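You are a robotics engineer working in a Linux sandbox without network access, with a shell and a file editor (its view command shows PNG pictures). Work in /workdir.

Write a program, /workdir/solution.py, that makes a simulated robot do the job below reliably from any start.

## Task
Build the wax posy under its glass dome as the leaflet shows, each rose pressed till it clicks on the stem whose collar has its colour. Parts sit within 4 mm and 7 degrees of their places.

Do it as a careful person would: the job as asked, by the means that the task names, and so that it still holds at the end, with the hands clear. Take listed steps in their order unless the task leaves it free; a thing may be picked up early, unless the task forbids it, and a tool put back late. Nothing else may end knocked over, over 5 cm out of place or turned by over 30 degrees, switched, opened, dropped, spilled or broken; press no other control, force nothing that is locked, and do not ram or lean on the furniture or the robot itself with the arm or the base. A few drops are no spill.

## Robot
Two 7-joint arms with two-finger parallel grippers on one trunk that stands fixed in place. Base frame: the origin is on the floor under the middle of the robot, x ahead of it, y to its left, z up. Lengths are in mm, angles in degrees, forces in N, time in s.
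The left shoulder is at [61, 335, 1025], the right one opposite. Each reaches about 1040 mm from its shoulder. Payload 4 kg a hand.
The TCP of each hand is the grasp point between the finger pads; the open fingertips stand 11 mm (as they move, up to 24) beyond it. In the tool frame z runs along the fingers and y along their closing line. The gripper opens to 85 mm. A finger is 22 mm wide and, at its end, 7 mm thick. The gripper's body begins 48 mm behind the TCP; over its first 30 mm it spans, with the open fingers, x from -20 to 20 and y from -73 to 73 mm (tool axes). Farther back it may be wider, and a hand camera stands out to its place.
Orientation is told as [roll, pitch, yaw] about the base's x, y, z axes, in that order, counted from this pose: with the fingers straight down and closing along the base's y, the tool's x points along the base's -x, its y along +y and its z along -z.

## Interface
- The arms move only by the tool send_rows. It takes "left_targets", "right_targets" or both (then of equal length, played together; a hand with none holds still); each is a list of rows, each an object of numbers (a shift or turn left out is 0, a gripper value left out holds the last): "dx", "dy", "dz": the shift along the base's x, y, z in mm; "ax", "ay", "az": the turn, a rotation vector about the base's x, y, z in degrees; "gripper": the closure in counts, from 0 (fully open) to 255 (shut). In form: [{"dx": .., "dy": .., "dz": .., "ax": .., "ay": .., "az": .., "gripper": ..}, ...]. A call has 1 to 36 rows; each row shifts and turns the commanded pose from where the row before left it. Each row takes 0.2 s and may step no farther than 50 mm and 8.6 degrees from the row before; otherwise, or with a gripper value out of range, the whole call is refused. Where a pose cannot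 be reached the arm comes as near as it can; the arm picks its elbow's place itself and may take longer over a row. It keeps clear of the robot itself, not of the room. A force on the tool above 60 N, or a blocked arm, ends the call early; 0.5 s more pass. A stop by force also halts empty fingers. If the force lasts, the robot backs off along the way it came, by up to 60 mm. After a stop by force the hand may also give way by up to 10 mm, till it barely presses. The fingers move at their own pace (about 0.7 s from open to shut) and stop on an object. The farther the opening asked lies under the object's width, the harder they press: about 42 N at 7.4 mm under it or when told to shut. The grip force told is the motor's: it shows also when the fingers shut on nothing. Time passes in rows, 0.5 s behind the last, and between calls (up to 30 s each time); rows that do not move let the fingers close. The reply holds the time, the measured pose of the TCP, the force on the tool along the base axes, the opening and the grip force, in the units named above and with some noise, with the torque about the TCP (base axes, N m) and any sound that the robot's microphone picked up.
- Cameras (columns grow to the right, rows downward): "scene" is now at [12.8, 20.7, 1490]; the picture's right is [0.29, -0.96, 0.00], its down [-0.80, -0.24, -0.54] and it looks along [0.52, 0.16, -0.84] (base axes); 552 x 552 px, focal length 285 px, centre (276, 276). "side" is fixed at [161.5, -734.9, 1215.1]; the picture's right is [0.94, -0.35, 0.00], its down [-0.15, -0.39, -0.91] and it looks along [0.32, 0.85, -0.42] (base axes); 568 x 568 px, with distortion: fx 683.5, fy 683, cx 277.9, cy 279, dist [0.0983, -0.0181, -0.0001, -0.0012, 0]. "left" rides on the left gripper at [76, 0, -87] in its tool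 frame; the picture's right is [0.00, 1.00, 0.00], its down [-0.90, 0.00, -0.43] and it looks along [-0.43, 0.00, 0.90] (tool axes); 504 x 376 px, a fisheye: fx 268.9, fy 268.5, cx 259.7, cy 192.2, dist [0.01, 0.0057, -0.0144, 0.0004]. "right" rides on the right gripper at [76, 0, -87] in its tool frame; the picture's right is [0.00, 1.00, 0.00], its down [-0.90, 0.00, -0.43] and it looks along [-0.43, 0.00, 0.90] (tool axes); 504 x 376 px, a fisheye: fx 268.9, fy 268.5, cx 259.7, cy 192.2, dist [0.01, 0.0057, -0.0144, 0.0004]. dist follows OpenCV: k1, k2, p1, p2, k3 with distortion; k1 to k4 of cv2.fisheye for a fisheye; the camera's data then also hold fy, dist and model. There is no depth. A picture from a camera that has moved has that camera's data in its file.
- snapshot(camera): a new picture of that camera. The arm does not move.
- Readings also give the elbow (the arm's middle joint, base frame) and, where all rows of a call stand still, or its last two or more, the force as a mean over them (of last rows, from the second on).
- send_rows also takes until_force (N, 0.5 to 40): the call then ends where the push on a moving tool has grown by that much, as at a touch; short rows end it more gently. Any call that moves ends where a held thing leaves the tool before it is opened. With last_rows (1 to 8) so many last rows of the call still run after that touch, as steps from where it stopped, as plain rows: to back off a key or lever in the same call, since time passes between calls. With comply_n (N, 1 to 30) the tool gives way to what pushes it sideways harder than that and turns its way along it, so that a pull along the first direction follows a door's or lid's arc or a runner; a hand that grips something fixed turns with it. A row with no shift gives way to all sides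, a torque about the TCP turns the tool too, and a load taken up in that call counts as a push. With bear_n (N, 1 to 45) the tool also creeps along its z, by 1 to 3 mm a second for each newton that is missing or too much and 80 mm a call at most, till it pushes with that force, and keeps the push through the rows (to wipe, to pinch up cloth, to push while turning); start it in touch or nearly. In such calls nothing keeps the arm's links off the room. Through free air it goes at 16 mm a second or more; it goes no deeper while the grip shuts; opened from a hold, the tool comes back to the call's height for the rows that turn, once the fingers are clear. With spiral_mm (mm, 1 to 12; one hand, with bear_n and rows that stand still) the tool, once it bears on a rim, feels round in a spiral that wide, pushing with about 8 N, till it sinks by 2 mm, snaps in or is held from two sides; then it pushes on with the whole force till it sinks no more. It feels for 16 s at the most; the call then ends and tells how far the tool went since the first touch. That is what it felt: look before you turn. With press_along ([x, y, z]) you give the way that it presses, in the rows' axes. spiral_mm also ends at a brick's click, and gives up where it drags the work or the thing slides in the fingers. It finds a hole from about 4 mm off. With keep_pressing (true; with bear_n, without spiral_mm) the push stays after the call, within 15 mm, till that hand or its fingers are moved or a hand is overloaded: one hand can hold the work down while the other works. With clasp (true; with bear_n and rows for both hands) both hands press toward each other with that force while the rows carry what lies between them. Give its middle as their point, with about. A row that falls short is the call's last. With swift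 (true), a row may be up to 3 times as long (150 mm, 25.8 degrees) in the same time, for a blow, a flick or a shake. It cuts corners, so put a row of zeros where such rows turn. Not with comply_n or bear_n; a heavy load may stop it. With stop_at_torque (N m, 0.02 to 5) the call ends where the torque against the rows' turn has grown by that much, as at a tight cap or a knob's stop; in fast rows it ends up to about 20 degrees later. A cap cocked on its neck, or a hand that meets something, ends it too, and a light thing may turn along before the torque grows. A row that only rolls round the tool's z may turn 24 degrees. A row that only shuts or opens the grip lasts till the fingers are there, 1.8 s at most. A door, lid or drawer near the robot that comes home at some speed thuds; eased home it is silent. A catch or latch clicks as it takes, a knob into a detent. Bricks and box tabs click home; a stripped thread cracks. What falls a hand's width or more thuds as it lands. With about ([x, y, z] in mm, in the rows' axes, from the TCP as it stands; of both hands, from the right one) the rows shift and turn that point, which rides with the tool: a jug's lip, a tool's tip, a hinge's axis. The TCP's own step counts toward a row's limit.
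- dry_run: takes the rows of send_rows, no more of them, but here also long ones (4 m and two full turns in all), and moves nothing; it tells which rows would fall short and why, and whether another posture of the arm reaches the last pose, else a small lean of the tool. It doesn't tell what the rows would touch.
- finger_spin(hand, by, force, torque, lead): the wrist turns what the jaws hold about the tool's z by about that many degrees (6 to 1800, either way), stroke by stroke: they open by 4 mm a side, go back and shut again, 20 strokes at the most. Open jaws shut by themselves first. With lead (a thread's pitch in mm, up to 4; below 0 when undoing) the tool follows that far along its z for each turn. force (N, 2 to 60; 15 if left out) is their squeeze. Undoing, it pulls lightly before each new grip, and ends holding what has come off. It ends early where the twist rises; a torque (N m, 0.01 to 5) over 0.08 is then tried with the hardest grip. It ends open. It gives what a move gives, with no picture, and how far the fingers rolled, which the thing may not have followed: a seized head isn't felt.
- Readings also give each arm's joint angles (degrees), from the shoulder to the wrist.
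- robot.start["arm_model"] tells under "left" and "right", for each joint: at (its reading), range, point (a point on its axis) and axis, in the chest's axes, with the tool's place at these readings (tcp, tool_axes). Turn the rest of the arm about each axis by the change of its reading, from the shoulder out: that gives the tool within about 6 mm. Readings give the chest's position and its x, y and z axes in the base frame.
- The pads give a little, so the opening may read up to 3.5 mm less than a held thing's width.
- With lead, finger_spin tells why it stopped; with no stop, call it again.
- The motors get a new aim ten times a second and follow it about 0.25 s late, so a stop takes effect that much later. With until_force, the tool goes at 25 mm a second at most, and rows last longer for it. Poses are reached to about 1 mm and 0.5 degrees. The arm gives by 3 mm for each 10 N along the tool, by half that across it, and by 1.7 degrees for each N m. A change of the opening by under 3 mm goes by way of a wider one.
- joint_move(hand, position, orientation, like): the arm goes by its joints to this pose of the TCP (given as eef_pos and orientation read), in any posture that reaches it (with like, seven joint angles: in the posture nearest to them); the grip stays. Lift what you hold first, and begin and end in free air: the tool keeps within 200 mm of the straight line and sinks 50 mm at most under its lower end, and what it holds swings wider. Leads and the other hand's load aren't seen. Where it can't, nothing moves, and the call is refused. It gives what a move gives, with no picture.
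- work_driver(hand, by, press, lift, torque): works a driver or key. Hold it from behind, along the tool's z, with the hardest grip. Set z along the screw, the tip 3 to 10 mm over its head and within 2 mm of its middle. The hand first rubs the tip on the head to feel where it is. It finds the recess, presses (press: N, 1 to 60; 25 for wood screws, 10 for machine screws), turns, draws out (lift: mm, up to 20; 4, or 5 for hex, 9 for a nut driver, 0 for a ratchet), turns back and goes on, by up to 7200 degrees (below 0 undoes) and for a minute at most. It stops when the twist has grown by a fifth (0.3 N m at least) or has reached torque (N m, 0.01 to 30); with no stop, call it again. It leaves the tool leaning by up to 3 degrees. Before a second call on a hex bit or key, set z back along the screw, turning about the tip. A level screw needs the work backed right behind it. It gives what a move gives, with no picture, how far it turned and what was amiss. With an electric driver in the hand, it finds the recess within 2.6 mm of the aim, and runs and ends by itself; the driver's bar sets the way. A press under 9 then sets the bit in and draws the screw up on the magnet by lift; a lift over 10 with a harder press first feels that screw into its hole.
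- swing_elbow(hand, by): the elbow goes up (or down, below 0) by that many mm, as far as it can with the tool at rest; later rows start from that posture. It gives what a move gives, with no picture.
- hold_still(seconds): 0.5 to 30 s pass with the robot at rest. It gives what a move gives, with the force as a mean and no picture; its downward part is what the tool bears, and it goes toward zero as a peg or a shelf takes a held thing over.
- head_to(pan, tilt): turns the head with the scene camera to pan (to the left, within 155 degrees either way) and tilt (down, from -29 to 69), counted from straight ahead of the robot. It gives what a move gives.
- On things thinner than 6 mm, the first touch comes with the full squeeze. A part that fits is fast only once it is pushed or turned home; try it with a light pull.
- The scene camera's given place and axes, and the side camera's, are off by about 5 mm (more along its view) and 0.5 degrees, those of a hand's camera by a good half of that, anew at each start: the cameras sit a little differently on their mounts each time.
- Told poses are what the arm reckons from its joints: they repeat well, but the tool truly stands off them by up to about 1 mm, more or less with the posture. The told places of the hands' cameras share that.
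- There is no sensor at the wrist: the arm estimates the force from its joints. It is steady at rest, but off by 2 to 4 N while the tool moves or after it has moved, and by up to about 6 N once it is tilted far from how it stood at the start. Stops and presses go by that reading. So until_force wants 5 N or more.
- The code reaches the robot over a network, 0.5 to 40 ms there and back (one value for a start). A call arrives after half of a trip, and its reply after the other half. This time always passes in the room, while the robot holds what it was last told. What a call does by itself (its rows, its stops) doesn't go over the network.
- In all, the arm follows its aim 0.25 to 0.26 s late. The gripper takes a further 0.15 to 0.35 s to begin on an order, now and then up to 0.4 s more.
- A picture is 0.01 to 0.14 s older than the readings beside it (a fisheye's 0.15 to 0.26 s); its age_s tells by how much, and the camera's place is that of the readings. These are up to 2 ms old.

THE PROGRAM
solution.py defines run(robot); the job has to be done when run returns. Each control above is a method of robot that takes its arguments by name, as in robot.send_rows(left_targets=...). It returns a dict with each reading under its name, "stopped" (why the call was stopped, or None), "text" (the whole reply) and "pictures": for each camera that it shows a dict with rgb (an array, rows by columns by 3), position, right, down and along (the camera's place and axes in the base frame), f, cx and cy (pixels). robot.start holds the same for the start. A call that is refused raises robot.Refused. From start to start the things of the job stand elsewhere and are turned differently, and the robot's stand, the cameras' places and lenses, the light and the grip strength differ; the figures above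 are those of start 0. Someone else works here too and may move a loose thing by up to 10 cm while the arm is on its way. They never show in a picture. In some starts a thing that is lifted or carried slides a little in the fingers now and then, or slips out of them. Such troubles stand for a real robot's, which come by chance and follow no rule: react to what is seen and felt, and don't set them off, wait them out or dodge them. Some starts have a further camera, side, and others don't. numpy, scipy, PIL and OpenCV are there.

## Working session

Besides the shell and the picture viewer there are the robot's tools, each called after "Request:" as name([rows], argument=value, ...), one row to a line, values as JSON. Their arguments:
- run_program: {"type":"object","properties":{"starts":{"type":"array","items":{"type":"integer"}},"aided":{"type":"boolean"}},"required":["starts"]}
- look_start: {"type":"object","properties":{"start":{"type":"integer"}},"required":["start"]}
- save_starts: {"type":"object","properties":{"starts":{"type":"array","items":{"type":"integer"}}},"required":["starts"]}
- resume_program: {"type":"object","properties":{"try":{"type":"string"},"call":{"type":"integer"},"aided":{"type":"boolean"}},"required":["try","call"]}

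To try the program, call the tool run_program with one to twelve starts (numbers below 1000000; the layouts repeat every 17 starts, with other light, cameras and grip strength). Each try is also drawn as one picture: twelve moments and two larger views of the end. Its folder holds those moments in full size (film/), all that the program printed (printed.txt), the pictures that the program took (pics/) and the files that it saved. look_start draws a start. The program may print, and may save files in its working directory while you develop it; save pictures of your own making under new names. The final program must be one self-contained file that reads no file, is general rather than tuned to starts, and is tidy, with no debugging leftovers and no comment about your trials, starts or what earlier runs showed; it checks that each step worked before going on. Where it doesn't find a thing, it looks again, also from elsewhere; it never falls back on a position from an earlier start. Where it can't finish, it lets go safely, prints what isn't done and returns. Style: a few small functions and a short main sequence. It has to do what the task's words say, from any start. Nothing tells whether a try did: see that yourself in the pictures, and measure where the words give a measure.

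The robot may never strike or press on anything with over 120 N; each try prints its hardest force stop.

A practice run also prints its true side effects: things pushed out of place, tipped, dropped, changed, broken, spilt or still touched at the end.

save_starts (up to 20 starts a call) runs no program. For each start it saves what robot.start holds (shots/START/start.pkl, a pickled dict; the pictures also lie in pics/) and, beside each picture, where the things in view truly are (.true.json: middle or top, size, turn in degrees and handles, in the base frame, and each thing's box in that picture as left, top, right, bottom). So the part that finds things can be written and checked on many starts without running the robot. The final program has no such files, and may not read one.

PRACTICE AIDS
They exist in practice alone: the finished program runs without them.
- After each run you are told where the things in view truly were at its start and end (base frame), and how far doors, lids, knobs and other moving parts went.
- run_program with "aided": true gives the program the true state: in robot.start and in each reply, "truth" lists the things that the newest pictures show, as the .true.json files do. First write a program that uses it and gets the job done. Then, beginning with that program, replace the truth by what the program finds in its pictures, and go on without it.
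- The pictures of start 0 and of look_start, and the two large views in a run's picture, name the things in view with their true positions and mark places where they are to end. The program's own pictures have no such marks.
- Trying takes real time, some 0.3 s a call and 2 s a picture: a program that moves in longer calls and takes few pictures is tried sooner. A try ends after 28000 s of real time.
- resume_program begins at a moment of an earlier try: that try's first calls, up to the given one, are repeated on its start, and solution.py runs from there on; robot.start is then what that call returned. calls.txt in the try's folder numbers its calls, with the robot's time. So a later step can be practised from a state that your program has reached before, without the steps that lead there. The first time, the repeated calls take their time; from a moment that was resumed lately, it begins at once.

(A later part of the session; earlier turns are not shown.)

```bash
cd /workdir; cat src/10_geometry.py src/15_shapes.py src/20_vision.py
```

```text
"""Builds the wax posy: holder, leaves, stems, roses and dome, in the leaflet's order.

Lengths are in mm, angles in degrees, poses are 4x4 matrices in the base frame.
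"""
from collections import namedtuple
from functools import cache, cached_property
from heapq import merge
from itertools import chain, islice, product
from operator import itemgetter

import cv2
import numpy as np
from scipy.spatial.transform import Rotation
from scipy.stats import siegelslopes

# ---------------------------------------------------------------- the kit, as the leaflet shows it

# For each colour: the stem's length and the heading of its socket seen from above (None is the middle one).
STEMS = {'yellow': (42, 240), 'red': (55, 120), 'pink': (68, 0), 'white': (97, None)}
SLOTS = (60, 180, 300)
SOCKET_CIRCLE, SLOT_CIRCLE = 29.1, 32.1
WAX = {'yellow': 'yellow', 'red': 'rosy', 'pink': 'rosy', 'white': 'white'}

# ---------------------------------------------------------------- geometry

UP = np.array([0., 0., 1.])
FINGERS_DOWN = np.diag([-1., 1., -1.])


def rot(x=0., y=0., z=0.):
    return cv2.Rodrigues(np.radians([x, y, z]))[0]


def rotvec(R):
    return Rotation.from_matrix(R).as_rotvec(degrees=True)


def pose(R=np.eye(3), p=(0, 0, 0)):
    T = np.eye(4)
    T[:3, :3], T[:3, 3] = R, p
    return T


def inverse(T):
    return pose(T[:3, :3].T, -T[:3, :3].T @ T[:3, 3])


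def moved(T, shift):
    return pose(T[:3, :3], T[:3, 3] + shift)


def apply(T, points):
    return np.asarray(points, float) @ T[:3, :3].T + T[:3, 3]


def unit(v):
    return v / (np.linalg.norm(v, axis=-1, keepdims=True) + 1e-12)


def angle(a, b):
    return np.degrees(np.arccos(np.clip(unit(a) @ unit(b), -1, 1)))


def heading(v):
    return np.degrees(np.arctan2(v[1], v[0]))


def toward(degrees):
    return np.array([np.cos(np.radians(degrees)), np.sin(np.radians(degrees)), 0.])


def wrap(degrees, period=360):
    return (degrees + period / 2) % period - period / 2


def swing(a, b):
    """The shortest rotation that takes direction a to direction b."""
    axis = np.cross(a, b)
    return rot(*(unit(axis) if np.linalg.norm(axis) > 1e-9 else np.array([1., 0, 0])) * angle(a, b))


def hand_turn(yaw, pitch=0.):
    """Orientation of a hand; a positive pitch leans it away from its camera."""
    return rot(z=yaw) @ rot(y=pitch) @ FINGERS_DOWN


def best_first(matches):
    return sorted(matches, key=lambda match: -match[0])


# ---------------------------------------------------------------- shapes
# A shape is a list of convex pieces. A part's origin is the middle of its foot and z is its upright axis.

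Piece = namedtuple('Piece', 'colour corners rough', defaults=[1])


def box(x, y, z):
    return np.array([(a, b, c) for a in x for b in y for c in z], float)


def lathe(*profile, count=48):
    """Points on circles given as (radius, height)."""
    circle = np.array([toward(a) for a in np.linspace(0, 360, count, endpoint=False)])
    return np.vstack([radius * circle + z * UP for radius, z in profile])


def mirrored(points, axis):
    return points * (1 - 2 * np.eye(3)[axis])


def fingertip(opening):
    return np.sqrt(57.5 ** 2 - (opening / 2 - 5.6) ** 2) - 33


def finger_boxes(opening):
    """Lower and upper corners, in the tool's frame, of boxes that hold the fingers, their links and the palm."""
    y, z = opening / 2, fingertip(opening)
    one = np.array([[(-11, y, z - 38), (11, y + 7, z)], [(-8, y + 7, z - 38), (8, y + 14, z - 6)],
                    [(-19.5, y + 2, z - 66), (19.5, y + 32, z - 33)],
                    [(-19.5, min(y, 12), -100), (19.5, 60 + 0.15 * opening, z - 50)]])
    return np.vstack([one, np.sort(mirrored(one, 1), axis=1), [[(-20, -38, -100), (20, 38, -46)]]])


PAD_EDGE = np.array([(11, 0, z) for z in np.linspace(-37.7, -10, 6)] + [(0, 0, 0)]
                    + [(5.6, 0, -5.4) + 5.4 * toward(a)[[0, 2, 1]] for a in range(0, 91, 15)])
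PAD_FACE = np.vstack([PAD_EDGE, mirrored(PAD_EDGE, 0)])


def pad_shape(view):
    """The dark rubber and the light edge of both finger pads."""
    at = np.array([0, view.opening / 2 + 0.15, fingertip(view.opening)])
    one = [Piece('rubber', np.vstack([PAD_FACE, PAD_FACE + [0, 1.35, 0]]) + at),
           Piece('steel', box([11], [1.35, 6.6], [-37.7, -18]) + at)]
    return one + [Piece(piece.colour, mirrored(piece.corners, 1)) for piece in one]


def holder_shape(seated):
    shape = [Piece('green', lathe((46, 5 * seated), (46, 5), count=72)),
             Piece('green', lathe((8, 5), (8, 32), count=24)), Piece('hole', lathe((2.6, 29.9), count=24))]
    for turn in (0, 120, 240):
        socket, slot = SOCKET_CIRCLE * toward(turn), pose(rot(z=turn + 60), SLOT_CIRCLE * toward(turn + 60))
        shape += [Piece('green', lathe((6.3, 5), (6.3, 19.2), count=24) + socket),
                  Piece('hole', lathe((2.6, 17.9), count=24) + socket),
                  Piece('green', apply(slot, box([-5.9, 5.9], [-9.5, 9.5], [5, 16.7]))),
                  Piece('hole', apply(slot, box([-3.5, 3.5], [-7.4, 7.4], [17])))]
    return shape


def leaf_shape():
    """The blade bends toward +y."""
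    edge = np.array([(8.4, -0.6, 22), (10.1, -0.3, 26), (11.5, 1.1, 30), (11.8, 2.9, 34), (10.9, 5.2, 38),
                     (8.7, 7.9, 41.5), (5.5, 11.2, 44.5), (0, 14.9, 47.4)])
    rib = edge * [0, 1, 1] - edge[:, :1] * [0, 0.25, 0]
    return [Piece('green', box([-6, 6], [-2.1, 2.1], [0, 13])),
            Piece('green', box([-7.6, 7.6], [-2.7, 2.7], [12.7, 22.3])),
            Piece('green', np.vstack([edge, mirrored(edge, 0), rib]))]


def stem_shape(colour, length, sunk=0):
    shape = [Piece('shaft', lathe((1.8, 0), *((2.4, z) for z in np.linspace(1, length - 17, 6)), count=16)),
             Piece(WAX[colour], lathe((2.4, -18.8), (4.9, -14.8), (4.9, -8), count=24) + length * UP),
             Piece('shaft', lathe((2.4, length - 8), (2.4, length - 1), (1.8, length), count=16))]
    return shape + [Piece('cover', lathe((7, 0), (7, sunk), count=16))] * (sunk > 0)


def rose_shape(colour):
    return [Piece('green', lathe((5.8, 0), (7.7, 10), count=24)),
            Piece(WAX[colour], lathe((7.7, 10), (15, 15), (17.9, 20), (19.3, 25), (17.6, 29), (9, 33.5)), 3)]


def rest_shape(width, length, upright, places):
    return [Piece('wood', box([-width / 2, width / 2], [-length / 2, length / 2], [7, 10])),
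            *(Piece('cover', upright + [x, y, 0]) for x, y in places)]


REST_SHAPES = [rest_shape(109, 109, lathe((2, 18), count=6), [(x, y) for x in (-35, 35) for y in (-35, 35)]),
               rest_shape(38, 159, lathe((6.3, 24), count=12), [(0, y) for y in (-60, -20, 20, 60)]),
               rest_shape(38, 139, box([-6, 6], [-9.5, 9.5], [21]), [(0, y) for y in (-48, 0, 48)])]
BASE_SHAPE = [Piece('walnut', lathe((71.7, 2.2), (71.7, 9), (63.5, 18), (52, 27), count=96))]
DOME_SHAPE = [Piece('yellow', lathe((10.7, 171), (10.7, 181.5), (8.5, 183.5), count=24)),
              Piece('yellow', lathe((11.9, 159), (6, 162), count=24)),
              Piece('gilt', lathe((58.7, 1), (58.7, 6), count=72)), Piece('within gilt', lathe((54.5, 3.5), count=72)),
              Piece('glass', lathe((58, 0), (58, 125), (45, 148), (20, 160), count=36))]


# ---------------------------------------------------------------- pictures

# Lower and upper limits of hue, saturation and brightness, from log ratios to the table's colour.
COLOURS = {
    'table': ((-180, 0, -0.9), (180, 0.1, 0.5)),
    'white': ((-75, 0.11, -0.6), (-20, 0.36, 1)),
    'green': ((-150, 0.2, -2.4), (-88, 3, 1)),
    'shaft': ((-150, 0.25, -2.4), (-68, 3, 0.1)),
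    'leaf': ((-130, 0.52, -0.8), (-95, 3, 1)),
    'yellow': ((-87, 0.68, -1.6), (-61, 4, 1)),
    'wood': ((-64, 0.38, -0.6), (-46, 0.8, 1)),
    'walnut': ((-50, 0.26, -2.2), (-20, 1.2, -0.2)),
    'pink': ((-14, 0.3, -2), (25, 0.9, 1)),
    'red': ((-15, 0.85, -3), (15, 4, 0)),
    'rosy': ((-17, 0.3, -3), (25, 4, 1)),
    'cover': ((0, 9, 0), (0, 9, 0)),
}
# Edges that are told by how red, green and blue change from the inside to the outside.
CONTRASTS = {'hole': (.6, .6, .6), 'rubber': (.6, .6, .6), 'steel': (-.6, -.6, -.6), 'shaft': (.8, .2, .5),
             'gilt': (-.5, -.5, 1), 'within gilt': (.5, .5, -1)}


def table_colour(rgb):
    """The table is the bluest bright surface in view."""
    bright = rgb[rgb[..., 1] > 60]
    blueness = bright[:, 2] / (bright[:, 0] + 1)
    return np.median(bright[blueness > np.percentile(blueness, 90)], axis=0)


class View:
    """A picture of a hand's camera, with the hand's pose and a mask for each colour."""

    def __init__(self, arm, picture):
        self.arm, self.hand, self.opening = arm, arm.pose, arm.opening
        axes = Rotation.from_matrix(np.c_[picture['right'], picture['down'], picture['along']]).as_matrix()
        self.told = inverse(self.hand) @ pose(axes, picture['position'])
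        self.focal = np.array([picture['f'], picture['fy']])
        self.centre = np.array([picture['cx'], picture['cy']])
        self.bend = np.r_[picture['dist'][::-1], 1]
        self.rgb = picture['rgb'].astype(np.float32)
        smooth = cv2.GaussianBlur(self.rgb, (0, 0), 0.8) + 4
        if arm.table_colour is None:
            arm.table_colour = table_colour(smooth)
        log = np.log(smooth / arm.table_colour).astype(np.float32)
        red, blue = log[..., 0] - log[..., 1], log[..., 2] - log[..., 1]
        tones = np.dstack([np.degrees(np.arctan2(blue, red)), np.hypot(red, blue), log[..., 1]])
        self.masks = {name: cv2.inRange(tones, *np.float64(limits)) // 255 for name, limits in COLOURS.items()}
        height, width = self.rgb.shape[:2]
        coarse = np.dstack(np.meshgrid(np.arange(2, width, 4), np.arange(2, height, 4)))
        self.free = cv2.resize(np.uint8(self.sees(self.eye[:3, 3] + 500 * self.rays(coarse))), (width, height))

    @property
    def eye(self):
        return self.hand @ self.arm.mount @ self.told

    def pixels(self, points):
        local = apply(inverse(self.eye), points)
        side = np.linalg.norm(local[..., :2], axis=-1, keepdims=True) + 1e-9
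        off = np.arctan2(side, local[..., 2:])
        return self.centre + self.focal * local[..., :2] / side * off * np.polyval(self.bend, np.minimum(off, 1.3) ** 2)

    def rays(self, pixels):
        flat = (np.asarray(pixels, float) - self.centre) / self.focal
        off = bent = np.linalg.norm(flat, axis=-1, keepdims=True) + 1e-9
        for _ in range(4):
            off = bent / np.polyval(self.bend, off ** 2)
        return np.concatenate([flat / bent * np.sin(off), np.cos(off)], -1) @ self.eye[:3, :3].T

    def at_height(self, pixels, z):
        rays = self.rays(pixels)
        return self.eye[:3, 3] + rays * (z - self.eye[2, 3]) / np.minimum(rays[..., 2:], -1e-3)

    def sees(self, points):
        """Which points lie in the picture and not behind the gripper."""
        pixels = self.pixels(points)
        free = (pixels > 4).all(-1) & (pixels < np.array(self.rgb.shape[1::-1]) - 5).all(-1)
        free &= np.linalg.norm((pixels - self.centre) / self.focal, axis=-1) < 1
        start = (self.arm.mount @ self.told)[:3, 3]
        way = apply(inverse(self.hand), points) - start + 1e-9
        for low, high in finger_boxes(self.opening):
            a, b = (low - start) / way, (high - start) / way
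            enters = np.minimum(a, b).max(-1)
            free &= (enters > np.maximum(a, b).min(-1)) | (enters > 0.985)
        return free

    def sample(self, image, pixels):
        flat = pixels.reshape(-1, pixels.shape[-2], 2).astype(np.float32)
        values = cv2.remap(np.float32(image), flat, None, cv2.INTER_LINEAR, borderMode=cv2.BORDER_REPLICATE)
        return values.reshape(pixels.shape[:-1] + image.shape[2:])


# ---------------------------------------------------------------- fitting shapes to pictures

def outline(view, shape, T):
    """For each piece of a shape, the points on its outline that are in sight, and their normals in the picture."""
    hulls = []
    for piece in shape:
        pixels = view.pixels(apply(T, piece.corners))
        order = cv2.convexHull(pixels.astype(np.float32), returnPoints=False)[:, 0]
        order = np.r_[order, order[0]]
        sides = np.diff(pixels[order], axis=0)
        hulls.append((piece, piece.corners[order], pixels[order], sides, unit(sides[:, ::-1] * [1, -1])))
    eye = apply(inverse(T), view.eye[:3, 3])
    for piece, corners, _, sides, normals in hulls:
        ends = np.r_[0, np.cumsum(np.linalg.norm(sides, axis=1))]
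        steps = np.arange(0, ends[-1], max(1.5, ends[-1] / 160))[1:]
        points = np.stack([np.interp(steps, ends, corners[:, k]) for k in range(3)], -1)
        normals = normals[np.searchsorted(ends, steps) - 1]
        outside = view.pixels(apply(T, points)) + 1.2 * normals
        keep = view.sees(apply(T, points)) | (piece.colour in ('rubber', 'steel'))
        for other, _, pixels, _, faces in hulls:
            if other is not piece and other.colour in COLOURS and piece.colour in COLOURS:
                before = np.linalg.norm(points - eye, axis=1) < np.linalg.norm(other.corners.mean(0) - eye) - 3
                beside = (outside @ faces.T - (pixels[:-1] * faces).sum(1)).max(1) > 0
                keep &= beside | before & (other.colour != piece.colour)
        if keep.any() and piece.colour not in ('cover', 'glass'):
            yield piece, points[keep], normals[keep]


def find_edges(view, colour, pixels, normals, reach):
    """How far out along each normal the picture shows the edge, and how clearly."""
    steps = np.arange(-reach - 3, reach + 3.1, 0.5)
    lines = pixels[:, None] + steps[:, None] * normals[:, None]
    profile = view.sample(view.rgb, lines)
    change = (profile[:, 2:] + profile[:, 1:-1] - profile[:, :-2] - np.roll(profile, 1, 1)[:, :-2])[:, 1:]
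    change, steps = change[:, 2:-2], steps[4:-3] - 0.25
    if colour in CONTRASTS:
        slope, gate = np.maximum(0, change @ CONTRASTS[colour]), 1
    else:
        inside = view.sample(view.masks[colour], lines)
        slope = np.linalg.norm(change, axis=2)
        gate = (inside[:, :-7] + inside[:, 1:-6]) * (2 - inside[:, 6:-1] - inside[:, 7:]) / 4
    strength = gate * slope / (slope + 25)
    peaks = (slope >= np.roll(slope, 1, 1)) & (slope > np.roll(slope, -1, 1))
    score = strength * peaks * np.exp(-0.5 * (steps / reach) ** 2)
    rows, best = np.arange(len(pixels)), score[:, 1:-1].argmax(1) + 1
    before, top, after = (slope[rows, best + k] for k in (-1, 0, 1))
    offset = steps[best] + 0.25 * np.clip((after - before) / (2 * top - before - after + 1e-6), -1, 1)
    return offset, np.where(score[rows, best] > 0.12, strength[rows, best], 0)


def fit(shape, guess, views, spread, axes=None, reach=8, in_hand=False):
    """The pose near the guess at which a shape's outline lies on the edges in the pictures.

    The spread tells how far the guess may be off along and about the given axes, or else its own. With in_hand,
    poses count from the tool. Returns the pose and the share of the outline that was found.
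    """
    def nudged(change):
        return axes @ pose(rot(*change[3:]), change[:3]) @ local

    axes, local = (guess, np.eye(4)) if axes is None else (axes, inverse(axes) @ guess)
    change, spread = np.zeros(6), np.asarray(spread, float) + 1e-4
    for reach in (reach, reach, (reach + 2) / 2, 3, 2, 2):
        T, slopes, offsets, weights = nudged(change), [np.zeros((0, 6))], [[]], [[]]
        for view in views:
            frame = view.hand if in_hand else np.eye(4)
            for piece, points, normals in outline(view, shape(view) if callable(shape) else shape, frame @ T):
                pixels = view.pixels(apply(frame @ T, points))
                offset, weight = find_edges(view, piece.colour, pixels, normals, round(reach) + piece.rough - 1)
                shifted = view.pixels([apply(frame @ nudged(change + d), points) for d in 0.01 * np.eye(6)])
                slopes.append(100 * ((shifted - pixels) * normals).sum(-1).T / piece.rough)
                offsets.append(offset / piece.rough)
                weights.append(weight)
        slopes, offsets, weights = map(np.concatenate, (slopes, offsets, weights))
        step = np.zeros(6)
        for tolerance in np.geomspace(reach, max(0.5, reach / 5), 6):
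            trust = weights / (1 + ((offsets - slopes @ step) / tolerance) ** 2) ** 2
            step = np.linalg.solve(slopes.T * trust @ slopes + np.diag(spread ** -2),
                                   slopes.T @ (trust * offsets) - change / spread ** 2)
        change += step
    found = (weights > 0) & (abs(offsets - slopes @ step) < 1)
    return nudged(change), found.sum() / max(len(found), 20)


def overlap(shape, T, views):
    """How well a shape, painted into the pictures, matches their colours: from 0 to 1."""
    pieces = [(piece.colour, apply(T, piece.corners)) for piece in shape if piece.colour in COLOURS]
    colours, scores = sorted({colour for colour, _ in pieces} - {'cover'}) + ['cover'], []
    for view in views:
        pieces.sort(key=lambda piece: -np.linalg.norm(piece[1].mean(0) - view.eye[:3, 3]))
        hulls = [cv2.convexHull(view.pixels(corners).round().astype(np.int32)) for _, corners in pieces]
        painted = np.zeros(view.rgb.shape[:2], np.uint8)
        for (colour, _), hull in zip(pieces, hulls):
            cv2.fillConvexPoly(painted, hull, colours.index(colour) + 1)
        x, y, w, h = cv2.boundingRect(np.vstack(hulls))
        window = np.s_[max(y - 6, 0):max(y + h + 6, 0), max(x - 6, 0):max(x + w + 6, 0)]
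        painted, free = painted[window], view.free[window] > 0
        if painted[free].any():
            near = (cv2.dilate(painted, np.ones((11, 11))) > 0) & free & (painted != len(colours))
            wanted = np.array([painted[near] == i for i in range(1, len(colours))])
            shown = np.array([view.masks[colour][window][near] > 0 for colour in colours[:-1]])
            scores.append((wanted & shown).any(0).sum() / max(1, (wanted | shown).any(0).sum()))
    return np.mean(scores) if scores else 0.


def calibrate(arm, views):
    """Corrects the camera's told place on the hand by where it sees the finger pads."""
    guesses = [pose(p=shift) for shift in ((0, 0, 0), (3, 0, 3), (-3, 0, -3), (0, 3, 0), (0, -3, 0))]
    fits = [fit(pad_shape, guess, views[:2], [3, 3, 3, .3, .3, .3], in_hand=True) for guess in guesses]
    arm.mount = inverse(max(fits, key=lambda found: found[1])[0]) @ arm.mount
    arm.mount = inverse(fit(pad_shape, np.eye(4), views, [1, 1, 1, .3, .3, .3], reach=3, in_hand=True)[0]) @ arm.mount
```

```bash
cd /workdir; cat src/30_arm.py src/40_scene.py
```

```text
# ---------------------------------------------------------------- arms

class Mishap(Exception):
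    """A step did not go as planned."""


class Arm:
    """One arm. A hand's course is [x, y, z, yaw, lean x, lean y], with the yaw unwrapped as the wrist turns."""

    def __init__(self, robot, side):
        self.robot, self.side = robot, side
        self.sign = 1 if side == 'left' else -1
        self.shoulder = np.array([61., 335. * self.sign, 1025.])
        self.parking = pose(hand_turn(90 * self.sign), [390, 550 * self.sign, 1000])
        self.mount, self.table_colour = np.eye(4), None
        self.part, self.hold, self.held_at, self.heard = None, None, 0, ''
        self.read(robot.start)

    def read(self, reply):
        turn = Rotation.from_euler('xyz', reply[self.side + '_orientation'], degrees=True).as_matrix()
        self.pose = pose(turn @ FINGERS_DOWN, reply[self.side + '_eef_pos'])
        self.opening = reply[self.side + '_opening']
        self.joints, self.elbow = reply[self.side + '_joint angles'], reply[self.side + '_elbow']
        self.heard += str(reply.get('heard', ''))

    def span(self, T):
        """From the shoulder to the wrist."""
        return T[:3, 3] - 310 * T[:3, 2] - self.shoulder

    def top_elbow(self, T):
        way, length = unit(self.span(T)), np.linalg.norm(self.span(T))
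        along = (421 ** 2 - 314 ** 2 + length ** 2) / (2 * length)
        return self.shoulder + along * way + np.sqrt(max(0, 421 ** 2 - along ** 2)) * unit(UP - way[2] * way)

    def strain(self, T):
        """How near a pose brings the arm to its limits, to flipping a joint or to the other arm; over 1 is too near."""
        span, upper_arm = self.span(T), self.top_elbow(T) - self.shoulder
        roll = self.course(T)[3] - heading(span) - 180 * self.sign
        least_bend = angle(span, T[:3, 2]) - angle(span, span - upper_arm)
        across = -min(self.sign * T[1, 3], self.sign * (self.shoulder + span)[1])
        other_shoulder = np.linalg.norm(span + [0, 2 * self.shoulder[1], 0])
        return max(abs(np.linalg.norm(span) - 488) / 215, abs(roll) / 165, angle(span - upper_arm, T[:3, 2]) / 116,
                   1.2 - least_bend / 60, 1.2 - upper_arm[:2] @ unit(span[:2]) / 200,
                   across / 200 - 0.6, 2 - other_shoulder / 150)

    def course(self, T, near=None):
        lean = swing(UP, -T[:3, 2])
        yaw = heading((lean.T @ T[:3, :3] @ FINGERS_DOWN)[:, 0])
        near = heading(self.span(T)) + 180 * self.sign if near is None else near
        return np.r_[T[:3, 3], near + wrap(yaw - near), rotvec(lean)[:2]]

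    def path(self, start, targets, step, turn, least=1):
        """Poses on straight lines through the targets, turning the way that the wrist allows."""
        roll = self.joints[6] / 2 if start is self.pose else 0
        here, poses = self.course(start, heading(self.span(start)) + (180 - roll) * self.sign), []
        for target in targets:
            there = self.course(target, here[3] if abs(wrap(self.course(target)[3] - here[3])) < 10 else None)
            count = np.ceil(max(least, np.linalg.norm((there - here)[:3]) / step, np.linalg.norm((there - here)[3:]) / turn))
            poses += [pose(rot(*c[4:]) @ rot(z=c[3]) @ FINGERS_DOWN, c[:3]) for c in np.linspace(here, there, int(count) + 1)[1:]]
            here = there
        return poses

    def rows(self, poses):
        changes = [np.r_[b[:3, 3] - a[:3, 3], rotvec(b[:3, :3] @ a[:3, :3].T)] for a, b in zip([self.pose] + poses, poses)]
        return [dict(zip(('dx', 'dy', 'dz', 'ax', 'ay', 'az'), map(float, change))) for change in changes]

    def reaches(self, targets):
        try:
            reply = self.robot.dry_run(**{self.side + '_targets': self.rows(self.path(self.pose, targets, 300, 40))})
        except self.robot.Refused:
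            return False
        return 'every row is in reach' in reply['text']

    def send(self, rows):
        for i in range(0, len(rows), 36):
            reply = self.robot.send_rows(**{self.side + '_targets': rows[i:i + 36]})
            self.read(reply)
            if reply['stopped']:
                raise Mishap(f'the {self.side} arm was stopped: {reply["stopped"]}')
            if self.part and self.opening < max(2, self.held_at - 5):
                raise Mishap(f'the {self.part.name} is no longer held')

    def touch(self, target):
        """Goes gently to a pose close by, unless something is in the way; returns how far it stays from it."""
        rows = self.rows(self.path(self.pose, [target], 15, 3))
        self.read(self.robot.send_rows(**{self.side + '_targets': rows}, until_force=12))
        return np.linalg.norm((self.pose - target)[:3, 3])

    def go(self, *targets, step=40):
        for target in targets:
            self.send(self.rows(self.path(self.pose, [target], step, step / 5)))
            if np.linalg.norm(self.pose[:3, 3] - target[:3, 3]) > 9 or np.linalg.norm(rotvec(self.pose[:3, :3].T @ target[:3, :3])) > 4:
                raise Mishap(f'the {self.side} arm fell short')

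    def grip(self, opening):
        self.send([{'gripper': float(np.clip(255 * (1 - opening / 85), 0, 255))}])

    def rise(self, height):
        self.send(self.rows(self.path(self.pose, [moved(self.pose, max(0, height) * UP)], 20, 5)))

    def unwind(self):
        """If the wrist or the shoulder has flipped over, goes by the joints to the parking place."""
        _, shoulder, upper_arm, _, forearm, wrist, _ = self.joints
        if min(shoulder + 5, wrist, 120 - abs(upper_arm), 140 - abs(forearm)) < 0:
            self.rise(1010 - self.pose[2, 3])
            try:
                self.read(self.robot.joint_move(hand=self.side, position=list(self.parking[:3, 3]),
                                                orientation=[0, 0, 90 * self.sign], like=[-28, 14, 0, 101, 0, 65, 118]))
            except self.robot.Refused:
                print(f'The {self.side} arm goes on in an awkward posture.')

    def raise_elbow(self):
        sag = self.top_elbow(self.pose)[2] - self.elbow[2]
        if sag > 40:
            self.read(self.robot.swing_elbow(hand=self.side, by=float(sag)))

    def look(self):
        self.send([{}] * 2)
        return View(self, self.robot.snapshot(camera=self.side)['pictures'][self.side])


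# ---------------------------------------------------------------- the parts, and finding them

class Part:
    """A piece of the kit. It is found by the patch of its colour that lies round its mark, and held at its grip."""
    rests = [(0, 0)]                # tilts in which it comes to rest, each with the height of what it rests on
    turns = [0]                     # headings to try while it stands upright
    odd_rests = []                  # further ways of lying, to try when it is looked at closely
    spins = range(0, 360, 15)       # turns about its axis that change nothing
    leans = (20, 28, 12, 36, 44)    # angles of the hand to its axis, the best first
    pinches = (0,)                  # how far along its axis from the grip it may also be pinched
    bite = 6                        # how far from the fingertips it is held
    depth, leeway = 9, 9            # how far it goes into its seat, and by what angle it may seem to be off there
    press, give = 0, 1.7            # how far past its seat the hand may aim, and how far it may then lag
    least, sure = 0.6, 0.84         # the scores from which it counts as found, and as needing no closer look
    hovers = (90, 45)               # heights over its seat from which to measure first the hold and then the seat
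    slack = (2.5, .7, 2.5, 1.5, 4, 2)   # how far it may shift and turn in the fingers, in the tool's axes

    def __init__(self, name, shape, colour, mark, radius, grip=None, width=0):
        self.name, self.shape, self.colour, self.radius, self.width = name, shape, colour, radius, width
        self.mark, self.grip = np.array(mark, float), np.array(grip or mark, float)
        self.corners = np.vstack([piece.corners for piece in shape if piece.colour != 'cover'])
        self.held_shape = self.seated_shape = shape
        self.pose, self.support, self.done, self.doubtful = None, None, False, False
        self.score, self.failures, self.laid_at = 0, [], []

    def placed(self, R, spot, floor):
        """The pose in which the part, turned by R, touches a floor of that height with its mark over the spot."""
        return pose(R, np.r_[spot[:2] - (R @ self.mark)[:2], floor - (self.corners @ R[2]).min()])

    def resting(self, tilt, turn, spot, floor):
        return self.placed(rot(z=turn) @ rot(x=-tilt), spot, floor)

    @cached_property
    def lyings(self):
        return [(tilt, pose(rot(x=-tilt) @ rot(z=spin))) for tilt, floor in self.rests if not floor for spin in self.spins]

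    def seats(self):
        return [seat @ pose(rot(z=spin)) for seat in self.places() for spin in self.spins]

    def is_seated(self):
        return any(np.linalg.norm(apply(self.pose - seat, self.mark)) < 5
                   and np.linalg.norm(rotvec((inverse(seat) @ self.pose)[:3, :3])) < self.leeway for seat in self.seats())

    def refresh(self, views):
        """Measures the part anew where it stands; tells whether it is still there."""
        T, share = fit(self.seated_shape, self.pose, views, self.play)
        if share > 0.3:
            self.pose = T
        return share > 0.3


class Base(Part):
    play = (4, 4, 2, 0.1, 0.1, 0)

    def __init__(self):
        super().__init__('base', BASE_SHAPE, 'walnut', (0, 0, 18), 68)


class Holder(Part):
    turns, spins, leans = range(0, 120, 20), (0, 120, 240), (0, 12, 20, -12, 28)
    odd_rests, hovers, leeway = [(0, 10), (0, 27)], (60, 35), 5
    play = (4, 4, 2, 0.3, 0.3, 3)

    def __init__(self, base):
        super().__init__('holder', holder_shape(False), 'green', (0, 0, 8), 46, (0, 0, 27), 16)
        self.support, self.seated_shape = base, holder_shape(True)

    def places(self):
        return [pose(p=self.support.pose[:3, 3] + 18 * UP)]

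    def place(self, circle, direction):
        """The floor of the socket that lies in this direction from the middle."""
        turn = wrap(heading(self.pose[:3, 0]), 120) + direction
        return pose(rot(z=turn - 90), self.pose[:3, 3] + circle * toward(turn) + 6 * UP)


class Leaf(Part):
    rests = [(73, 0), (73, 10), (-115, 0), (-115, 10)]
    odd_rests = list(product((55, 73, 90, -80, -110), (2, 8, 14, 22, 32)))
    turns, spins, leans, depth = range(0, 360, 20), (0,), (28, 36, 20, 44, 14, 56), 11
    pinches, play = (0, -8, -17, 5, -26), (1, 1, 1.5, 4, 3, 4)

    def __init__(self, holder, leaves):
        super().__init__('leaf', leaf_shape(), 'leaf', (0, 3, 33), 10, (0, 3, 34), 22.8)
        self.support, self.leaves = holder, leaves

    def places(self):
        slots = [self.support.place(SLOT_CIRCLE, direction) for direction in SLOTS]
        filled = [leaf.pose[:3, 3] for leaf in self.leaves if leaf.done]
        return [slot for slot in slots if all(np.linalg.norm(slot[:3, 3] - foot) > 20 for foot in filled)]


class Stem(Part):
    rests = [(0, 10), (87, 0), (87, 10)]
    odd_rests = list(product((50, 70, 90, 110), (2, 10, 22, 32)))
    least, sure = 0.38, 0.5
    slack, play = (.8, .7, 2.5, 1.5, 4, 2), (0.7, 0.7, 1, 3, 3, 0)

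    def __init__(self, holder, colour):
        self.length, self.direction = STEMS[colour]
        super().__init__(colour + ' stem', stem_shape(colour, self.length, 12), WAX[colour], (0, 0, self.length - 12),
                         4.5, width=9.6)
        self.depth, self.pinches = 26 if self.direction is None else 13, range(0, 8 - self.length, -10)
        self.support, self.hovers = holder, (min(150, 2.2 * self.length), self.depth + 30)
        self.held_shape, self.seated_shape = stem_shape(colour, self.length), stem_shape(colour, self.length, self.depth)

    def places(self):
        return [self.support.place(0, 0) if self.direction is None else self.support.place(SOCKET_CIRCLE, self.direction)]

    def refresh(self, views):
        holder_seen = self.support.refresh(views)
        self.pose = pose(self.pose[:3, :3], self.places()[0][:3, 3])
        return super().refresh(views) or holder_seen


class Rose(Part):
    rests = [(0, 0), (0, 10), (60, 0), (60, 10)]
    odd_rests = list(product((30, 60, 100, 180), (0, 12, 22, 32)))
    bite, depth, hovers, press, give = 10, 8, (60, 36), 9, 6
    play = (2, 2, 1.5, 2, 2, 0)

    def __init__(self, stem, colour):
        super().__init__(colour + ' rose', rose_shape(colour), colour, (0, 0, 23), 18, (0, 0, 25), 38)
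        self.support = stem

    def places(self):
        return [pose(p=apply(self.support.pose, self.support.length * UP) - self.depth * UP)]


class Dome(Part):
    leans, bite, hovers = (0, 12, 20, -12, 28), 11, (150, 22)
    play = (3, 3, 3, 1, 1, 0)

    def __init__(self, base):
        super().__init__('dome', DOME_SHAPE, 'yellow', (0, 0, 174), 11, (0, 0, 176), 22)
        self.support = base

    def places(self):
        return [pose(p=self.support.pose[:3, 3] + 17.5 * UP)]


def presence(part, T, views):
    """How much of the patch round a part's mark shows its colour."""
    mark, shares = apply(T, part.mark), []
    for view in views:
        size = part.radius * view.focal[0] / np.linalg.norm(mark - view.eye[:3, 3])
        pixels = view.pixels(mark) + size * lathe((0.5, 0), (0.85, 0), count=16)[:, :2]
        shares += list(view.sample(view.masks[part.colour], pixels)[view.sample(view.free, pixels) > 0.9])
    return np.mean(shares) if shares else 0.


def patches(part, views, heights, allowed):
    """Places, the likeliest first, at which all views show a patch of the part's colour and size."""
    spots = []
    for view in views:
        mask = cv2.morphologyEx(view.masks[part.colour], cv2.MORPH_CLOSE, np.ones((3, 3)))
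        depth = cv2.GaussianBlur(cv2.distanceTransform(mask, cv2.DIST_L2, 5), (0, 0), 1.5)
        peaks = np.argwhere((depth == cv2.dilate(depth, np.ones((7, 7)))) & (depth * view.free > 0.07 * part.radius))
        spots += [view.at_height(peaks[:, ::-1], z) for z in heights]
    spots = np.vstack(spots)
    spots, best = spots[allowed(spots)][:30000], []
    if not len(spots):
        return best
    votes, voters = 0, 0.5
    for view in views:
        pixels = view.pixels(spots)
        size = part.radius * view.focal[0] / np.linalg.norm(spots - view.eye[:3, 3], axis=1)
        inner, outer = (view.sample(view.masks[part.colour], pixels[:, None] + size[:, None, None] * ring[:, :2]).mean(1)
                        for ring in (lathe((0.3, 0), (0.7, 0), count=8), lathe((1.6, 0), count=16)))
        free = view.sample(view.free, pixels)
        votes, voters = votes + free * (inner - outer), voters + free
    score = votes / voters
    while score.max() > min(0.35, 0.017 * part.radius) and len(best) < 10:
        best.append(spots[score.argmax()])
        score[np.linalg.norm((spots - best[-1])[:, :2], axis=1) < max(part.radius, 12)] = 0
    return best


Match = namedtuple('Match', 'score pose usual')


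def settle(part, guess, views, usual=True):
    """Fits a part that lies about: at the height and tilt of the guess or, unless it lies as usual, in any way."""
    mark, upright = apply(guess, part.mark), guess[2, 2] > 0.99
    turn = 0 if upright and len(part.turns) == 1 else 10
    reach = min(12, 2600 / min(np.linalg.norm(view.eye[:3, 3] - mark) for view in views))
    spread = [4, 4, 0, 0, 0, turn] if usual else [4, 4, 3, 6, 6, turn]
    T, share = fit(part.shape, guess, views, spread, pose(p=mark), reach)
    floating = max(0, abs(apply(T, part.mark)[2] - mark[2]) - 5)
    return Match(0.6 * overlap(part.shape, T, views) + 0.4 * share + 0.03 * usual + 0.03 * upright - 0.03 * floating, T, usual)


def telling(views, spot):
    """Up to four views that show the spot from close by and from different sides."""
    ways = {view: view.eye[:3, 3] - spot for view in views if view.sees(spot[None])[0]}
    chosen = sorted(ways, key=lambda view: np.linalg.norm(ways[view]))[:1]
    while len(chosen) < min(4, len(ways)):
        chosen.append(max(ways, key=lambda view: min(angle(ways[view], ways[other]) for other in chosen)
                          / np.linalg.norm(ways[view]) ** 3))
    return chosen


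def recognise(part, views, table, allowed, rests):
    """What may be the part in these views, lying in one of these ways or nearly so; the best match first."""
    heights = [apply(part.resting(tilt, 0, UP, table + floor), part.mark)[2] for tilt, floor in rests]
    found = []
    for spot in patches(part, views, heights, allowed):
        near, guesses = telling(views, spot), []
        for (tilt, floor), height in zip(rests, heights):
            if abs(height - spot[2]) < 13 and near:
                centre = near[0].at_height(near[0].pixels(spot), height)
                turns = range(0, 360, 20) if tilt else part.turns
                poses = [part.resting(tilt, turn, centre, table + floor) for turn in turns]
                scores = np.array([overlap(part.shape, T, near) for T in poses])
                peaks = (scores >= np.roll(scores, 1)) & (scores >= np.roll(scores, -1)) | (tilt == 0)
                guesses += [Match(scores[i], poses[i], (tilt, floor) in part.rests) for i in np.flatnonzero(peaks)]
        guesses = best_first(guesses)[:max(6, len(rests) // 2)]
        if guesses and guesses[0].score > max([0.1] + [0.45 * match.score for match in found]):
            matches = best_first(settle(part, guess.pose, near) for guess in guesses if guess.usual)
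            matches += [settle(part, match.pose, near) for match in matches[:1]]
            if not matches or matches[-1].score < 0.9:
                matches += [settle(part, guess.pose, near, False) for guess in guesses]
            found += best_first(matches)[:1]
    return best_first(found)
```

```bash
cd /workdir; cat src/45_map.py src/50_plan.py
```

```text
# ---------------------------------------------------------------- the table and what stands on it

CELL = 2
GRID = np.dstack(np.meshgrid(np.arange(100., 1000, CELL), np.arange(-600., 800, CELL), [0.], indexing='ij'))[..., :3]


def disc(radius):
    return cv2.getStructuringElement(cv2.MORPH_ELLIPSE, (2 * round(radius / CELL) + 1,) * 2)


def opened(mask, radius):
    return cv2.morphologyEx(np.uint8(mask), cv2.MORPH_OPEN, disc(radius))


def cells(points):
    index = np.clip(np.round((points[..., :2] - GRID[0, 0, :2]) / CELL), 0, np.array(GRID.shape[:2]) - 1).astype(int)
    return index[..., 0], index[..., 1]


def distances(point):
    return np.linalg.norm((GRID - point)[..., :2], axis=2)


def blobs(mask):
    """The connected areas of a mask, the largest first."""
    _, labels, stats, _ = cv2.connectedComponentsWithStats(np.uint8(mask))
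    return [labels == i for i in 1 + np.argsort(-stats[1:, cv2.CC_STAT_AREA])]


def from_above(views, colour, z):
    """For each cell of the grid, how many views show that colour there at that height, and how many see it."""
    shown, seen = 0, 0
    for view in views:
        pixels = view.pixels(GRID + z * UP)
        free = view.sample(view.free, pixels) > 0.9
        shown, seen = shown + free * view.sample(view.masks[colour], pixels), seen + free
    return shown, seen


def emboss(relief, shape, T):
    """Raises a map of heights to the top of a shape."""
    layer = np.zeros_like(relief)
    slices = []
    for piece in shape:
        corners = apply(T, piece.corners)
        slices += [(level, corners[corners[:, 2] > level - 1]) for level in np.unique(np.ceil(corners[:, 2]))]
    for level, corners in best_first(slices)[::-1]:
        cv2.fillConvexPoly(layer, cv2.convexHull(np.int32(np.c_[cells(corners)[::-1]])), float(level))
    np.maximum(relief, layer, out=relief)


def find_rest(blob, views, height):
    """Shape and pose of the wooden rest that best explains an area of the map."""
    corners = cv2.boxPoints(cv2.minAreaRect(np.float32(GRID[blob, :2])))
    short, long = sorted((corners[1] - corners[0], corners[2] - corners[1]), key=np.linalg.norm)
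    guess = pose(rot(z=heading(long) + 90), [*corners.mean(0), height])
    near = sorted(views, key=lambda view: np.linalg.norm(view.eye[:3, 3] - guess[:3, 3]))[:4]
    fits = [(shape, *fit(shape[:1], guess @ pose(p=[0, slide, 0]), near, [4, 8, 1, 0, 0, 3]))
            for shape in (REST_SHAPES[:1] if np.linalg.norm(short) > 70 else REST_SHAPES[1:]) for slide in (-12, 0, 12)]
    return best_first((share + overlap(shape[:1], T, near), shape, T) for shape, T, share in fits)[0][1:]


def find_leaflet(blob):
    """For each cell, how far it lies behind the foot of the leaflet whose shadow in the map is the blob."""
    columns = np.flatnonzero(blob.any(0))
    y, front = GRID[0, columns, 1], GRID[blob[:, columns].argmax(0), 0, 0]
    slope, start = siegelslopes(front, y)
    behind = GRID[..., 0] - start - slope * GRID[..., 1] + 2
    ends = GRID[blob & (abs(behind - 60) < 30), 1]
    return np.where(abs(GRID[..., 1] - (ends.min() + ends.max()) / 2) < np.ptp(ends) / 2 + 4, behind, -1)


class Table:
    """Maps of what stays put: the table's top, the rests, the leaflet, the wall and other people's things."""

    def __init__(self, views, base):
        self.height = base[2, 3]
        self.bare = blobs(opened(from_above(views, 'table', self.height)[0] > 0.9, 4))[0]
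        top = cv2.fillConvexPoly(np.zeros_like(self.bare, np.uint8), cv2.convexHull(cv2.findNonZero(np.uint8(self.bare))), 1)
        shown, seen = from_above(views, 'wood', self.height + 9)
        wood = cv2.morphologyEx(opened((shown > 0.45 * seen + 0.5) * top, 3), cv2.MORPH_CLOSE, np.ones((1, 21)))
        self.taken = (top > 0) & ~self.bare & (wood == 0) & (distances(base[:3, 3]) > 80)
        behind = find_leaflet(blobs(opened(self.taken, 25))[0])
        self.taken &= behind < 0
        self.top = (cv2.dilate(top, disc(14)) > 0) & (behind < 10)
        self.relief = np.float32(self.height + np.clip(behind / np.tan(np.radians(21)), 0, 300))
        self.relief[GRID[..., 0] > GRID[top > 0, 0].max() - 4] = 2000
        for blob in blobs(wood):
            if blob.sum() * CELL ** 2 > 2500:
                emboss(self.relief, *find_rest(blob, views, self.height))

    def holds(self, points):
        return self.top[cells(points)]

    def add_strangers(self, parts):
        """Whatever large thing is no part of the kit is given a wide berth."""
        for part in parts:
            if part.pose is not None:
                self.taken &= distances(part.pose[:3, 3]) > 50 + np.ptp(part.corners[:, 0]) / 2
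        self.relief = np.maximum(self.relief, opened(self.taken, 16) * np.float32(self.height + 140))


# ---------------------------------------------------------------- planning

# Sideways and upward, for the fingers, their links and the rest of the arm: first the ample ones, then the least.
MARGINS = ((2, 0.8), (4, 3), (10, 8), (0, 0.3), (2, 1), (4, 4))
NOTHING, FOREARM = np.zeros((0, 3)), lathe((45, -35), (0, -55), count=8)
STEEPEST = 60    # how far a hand may lean close over the table
Plan = namedtuple('Plan', 'cost arm part hand opening direct')


def shell(low, high, step):
    points = box(*(np.linspace(a, b, round((b - a) / step) + 2) for a, b in zip(low, high)))
    return points[((points == low) | (points == high)).any(1)]


def strip(width, *corners):
    """Points on a bent strip that runs through corners given as (y, z)."""
    line = np.vstack([np.linspace(a, b, 6) for a, b in zip(corners, corners[1:])])
    return np.array([(x, y, z) for x in np.linspace(-width / 2, width / 2, 5) for y, z in line])


@cache
def hand_points(opening):
    """Points on the hand and the wrist, in the tool's frame, and for each the margin that it needs."""
    y, z = opening / 2, fingertip(opening)
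    finger = np.vstack([*(PAD_FACE + [0, y + depth, z] for depth in (0, 3.3, 6.6)), shell(*finger_boxes(opening)[1], 5)])
    links = np.vstack([strip(28, (y + 14, z - 35), (y + 31, z - 46), (61 + 0.3 * y, -60 - 0.56 * y), (38, -92)),
                       strip(39, (y + 13, z - 39), (y + 2, z - 39), (0, -46)), strip(39, (y + 13, z - 39), (38, -75))])
    rest = np.vstack([lathe(*((38 if z > -150 else 50, z) for z in range(-78, -380, -14)), count=18),
                      shell((-56, -38, -122), (-30, 38, -79), 14), shell((37, -46, -160), (72, 46, -135), 14),
                      shell((38, -13, -113), (96, 13, -80), 14)])
    return (np.vstack([finger, mirrored(finger, 1), links, mirrored(links, 1), rest]),
            np.repeat([0, 1, 2], [2 * len(finger), 2 * len(links), len(rest)]))


class Room:
    """The height of everything but the part that is being handled."""

    def __init__(self, world, without=None):
        self.world, self.spots = world, {}
        self.relief = world.table.relief.copy() if world.table else np.zeros(GRID.shape[:2], np.float32)
        for part in world.parts:
            if part is not without and part.pose is not None:
                emboss(self.relief, part.shape, part.pose)
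        self.grown = np.array([cv2.dilate(self.relief, disc(aside)) + up for aside, up in MARGINS])

    def gap(self, arm, T, *openings, tight=False, load=None):
        """How far the arm could sink from this pose. With a load, given as points, all margins are wide."""
        points, levels = map(np.concatenate, zip(*(hand_points(round(opening)) for opening in openings)))
        wrist = arm.shoulder + arm.span(T)
        forearm = np.linspace(wrist, (wrist + arm.top_elbow(T)) / 2 - 40 * UP, 6)[:, None] + FOREARM
        points = np.vstack([apply(T, points if load is None else np.vstack([points, load])), *forearm])
        levels = np.r_[levels, [2] * (len(points) - len(levels))] + 3 * tight if load is None else 2
        return (points[:, 2] - self.grown[(levels, *cells(points))]).min()

    def spacious(self, arm, T):
        """The nearest pose within easy reach at which the open hand has room."""
        options = [moved(T, [ahead, 0, 0]) for ahead in range(-120, 100, 20)]
        options = [moved(option, max(0, 5 - self.gap(arm, option, 85, load=NOTHING)) * UP) for option in options]
        return min(options, key=lambda option: np.linalg.norm(option - T) + 2000 * max(0, arm.strain(option) - 0.95))

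    def route(self, arm, start, goal, opening, load=NOTHING):
        """Waypoints up, across and down to the goal, as low as is safe, and the highest strain on the way."""
        def gap(T):
            if min(np.linalg.norm((T - end)[:2, 3]) for end in (start, goal)) > 15:
                return self.gap(arm, T, opening, load=load)
            room = self.gap(arm, T, opening, tight=True)
            return room if room > -300 else 0    # no rise helps a hand that stands beside the wall

        ways, z = [], max(start[2, 3], goal[2, 3])
        first, last = (moved(T, (z - T[2, 3]) * UP) for T in (start, goal))
        middle = arm.path(start, [last], 1e9, 1e9, least=2)[0]
        middle = moved(middle, [100, 0, z - middle[2, 3]])
        leave, come = (moved(T, [-100, -60 * T[1, 2], 0]) for T in (first, last))
        for via in ([], [come], [leave], [middle], [leave, come]):
            way = [first, *via, last]
            across = [T for T in arm.path(start, way, 12, 3) if T[2, 3] > z - 0.01]
            rise = np.clip(4 - min(map(gap, across)), 0, 300)
            strain = max(arm.strain(moved(T, rise * UP)) for T in across[::-3]) + (rise == 300)
            strain -= max(0, arm.strain(start) - 1)
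            score = -rise - 30 * len(via) - 2000 * max(0, strain - 1)
            ways.append((score, [moved(T, rise * UP) for T in way] + [goal], strain))
            if score > -90:
                break
        return best_first(ways)[0][1:]


def direct_grasps(part, T):
    """Cost, pose and opening of hands that hold the part, lying at T, in a way that suits its seat."""
    upright = T[2, 2] > 0.9
    for side in range(0, 360, 15) if upright and len(part.spins) > 1 else (90, -90):
        for rank, lean in enumerate(part.leans):
            R = T[:3, :3] @ hand_turn(side, -lean)
            for extra, pad in [(0, (0, 0, -part.bite)), (1, (-4.6, 0, -6))][:1 if upright else 2]:
                if R[2, 2] < -0.47 and (upright or R[2, 2] > -0.9):
                    hand = pose(R, apply(T, part.grip) - R @ (pad + fingertip(part.width) * UP))
                    for room in (13, 8):
                        yield min(rank, 3) + rank / 4 + extra + 3 * (room < 10), hand, part.width + room


def rough_grasps(part, T):
    """The same for hands that pinch it anywhere, just well enough to lay it down in a better way."""
    corners, ups = apply(T, part.corners), np.array([T[:3, :3] @ lying[2, :3] for tilt, lying in part.lyings if tilt >= 0])
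    for yaw, pitch, roll in product(range(0, 360, 15), (0, 15, -15, 30, -30, 45, -45, 60), (0, 12, -12)):
        R = hand_turn(yaw, pitch) @ rot(x=roll)
        skew = np.degrees(np.arcsin(abs(R[:, 1] @ T[:3, 2])))
        cost = skew / 5 + abs(pitch) / 20 + abs(roll) / 5 + max(0, angle(ups, -R[:, 2]).min() - STEEPEST) / 6
        for rank, along in enumerate(part.pinches):
            centre = apply(T, part.grip + along * UP)
            local = (corners - centre) @ R
            local = local[(abs(local[:, 0]) < 11) & (local[:, 2] < 12)]
            if len(local) and np.ptp(local[:, 1]) < 60:
                low, high = local[:, 1].min(), local[:, 1].max()
                left, right = (local[abs(local[:, 1] - side) < 1.5].mean(0) for side in (low, high))
                hand = pose(R, centre - R @ [-4.6 * np.sign(pitch), -(low + high) / 2, fingertip(high - low) - 6])
                hand[2, 3] += min(left @ R[2], right @ R[2])
                for room in (12, 7):
                    yield cost + rank + 3 * (room < 10), hand, high - low + room


def seatings(room, arm, part, hold, start):
    """Numbers of the seats that the arm can serve with the part held so, and the hand there; the best first."""
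    options = []
    for number, seat in enumerate(part.seats()):
        hand = seat @ inverse(hold)
        strain = max(arm.strain(hand), arm.strain(moved(hand, part.hovers[0] * UP)))
        gap = room.gap(arm, hand, part.width, part.width + 9) if strain < 1 else -1
        if gap > 0:
            turn = abs(arm.course(hand)[3] - arm.course(start)[3])
            outside = hand[:2, 0] @ (seat[:2, 3] - part.support.pose[:2, 3]) / SOCKET_CIRCLE
            options.append((-4 * strain ** 4 - turn / 120 - outside + min(gap, 6) / 2, number, hand))
    return best_first(options)


def clearance(mask):
    return CELL * cv2.distanceTransform(np.uint8(mask), cv2.DIST_L2, 5)


def free_spots(room, part, near):
    """Spots on the bare table with room for the part and a hand, each with all headings; the best first."""
    table = room.world.table
    free = clearance(table.bare & (room.relief <= table.height + 1))
    airy = clearance(table.top & (room.relief < table.height + 50))
    size = np.ptp(part.corners[:, 0]) / 2 + 30
    merit = np.minimum(free, size + 20) / 10 + np.minimum(airy, 120) / 40 - distances(near) / 150
    merit -= sum(3 * (distances(spot) < 60) for spot in part.laid_at)
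    spots = [(merit[cells(spot)], spot) for spot in GRID[::15, ::15][free[::15, ::15] > size]]
    return product([spot for _, spot in best_first(spots)[:80]], range(0, 360, 30))


def handy_spots(room, part, tilt, near):
    """Those spots and headings at which the part, lying at this tilt, is easy to take again."""
    lying = part.resting(tilt, 0, UP, 0)
    grasps, lowest, count = (rough_grasps, 0, 1) if tilt < 0 else (direct_grasps, -3, 24)
    grasps = ((hand, opening) for _, hand, opening in sorted(grasps(part, lying), key=itemgetter(0))
              if apply(hand, hand_points(round(opening))[0])[:, 2].min() > lowest)
    onward = [(arm, inverse(lying) @ hand, opening) for hand, opening in islice(grasps, count)
              for arm in room.world.arms if tilt < 0 or seatings(room, arm, part, inverse(hand) @ lying, arm.pose)]
    for spot, turn in free_spots(room, part, near):
        T = part.resting(tilt, turn, spot, room.world.table.height + 4)
        if any(arm.strain(T @ grasp) < 0.88 and room.gap(arm, T @ grasp, opening + 14) > 0
               for arm, grasp, opening in onward):
            yield spot, turn


def lay_downs(room, arm, part, hold, opening, near, urgent=False):
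    """Hands that lay the part on such a spot. One that lay on its back is stood on end, so that it topples over."""
    options = [(angle(lying[2, :3] @ hold[:3, :3].T, -UP), tilt, lying) for tilt, lying in part.lyings]
    upright = [(lean, tilt, lying) for lean, tilt, lying in options if tilt >= 0 and lean < STEEPEST + 70]
    lean, tilt, lying = min(upright or options, key=itemgetter(0))
    back = -(lying @ inverse(hold))[:3, 2]
    held = rot(*rotvec(swing(back, UP)) * (1 - STEEPEST / max(STEEPEST, lean))) @ lying[:3, :3]
    if tilt not in room.spots:
        room.spots[tilt] = list(islice(handy_spots(room, part, tilt, near), 150))
    for spot, turn in chain(room.spots[tilt], free_spots(room, part, near) if urgent or lean > 90 else []):
        hand = part.placed(rot(z=turn) @ held, spot, room.world.table.height + 1) @ inverse(hold)
        gap = room.gap(arm, hand, opening, opening + 14, tight=True) if arm.strain(hand) < 0.92 else -99
        if gap > -12:
            yield moved(hand, max(0, -gap) * UP)


def fitting(room, part, grasps):
    """Those of the grasps for which there is room, raised a little where the fingers need it."""
    for (cost, hand, opening), arm in product(grasps, room.world.arms):
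        strain = arm.strain(hand)
        rise = max(0, -room.gap(arm, hand, opening, opening - 10, tight=True)) if strain < 1 else 99
        if rise < 4.5:
            hand = moved(hand, rise * UP)
            crowded = np.clip(-room.gap(arm, hand, opening), 0, 6)
            turn = abs(arm.course(hand)[3] - arm.course(arm.pose)[3])
            failures = sum(np.linalg.norm((hand - other) * [20, 20, 20, 1]) < 10 for other in part.failures)
            cost += 4 * strain ** 4 + turn / 200 + 1.5 * (arm is not room.world.busy) + (rise ** 2 + crowded) / 2
            yield cost + 4 * failures, arm, hand, opening


def plans(world, part, direct):
    """Ways to take the part, roughly the best first, for which there is also a way to put it down."""
    room = Room(world, part)
    grasps = sorted((direct_grasps if direct else rough_grasps)(part, part.pose), key=itemgetter(0))
    for cost, arm, hand, opening in sorted(fitting(room, part, grasps), key=itemgetter(0))[:80]:
        hold = inverse(hand) @ part.pose
        if direct:
            goals = [goal for *_, goal in seatings(room, arm, part, hold, hand)]
        else:
            goals = lay_downs(room, arm, part, hold, opening - 7, hand[:3, 3])
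        for goal in islice(goals, 2):
            there, strain = room.route(arm, arm.pose, moved(hand, 70 * UP), opening)
            onward, more = room.route(arm, hand, moved(goal, 45 * UP), opening - 7, apply(hold, part.corners))
            if max(strain, more) < 1.1:
                yield Plan(cost, arm, part, hand, opening, direct), there + [hand] + onward + [goal]
```

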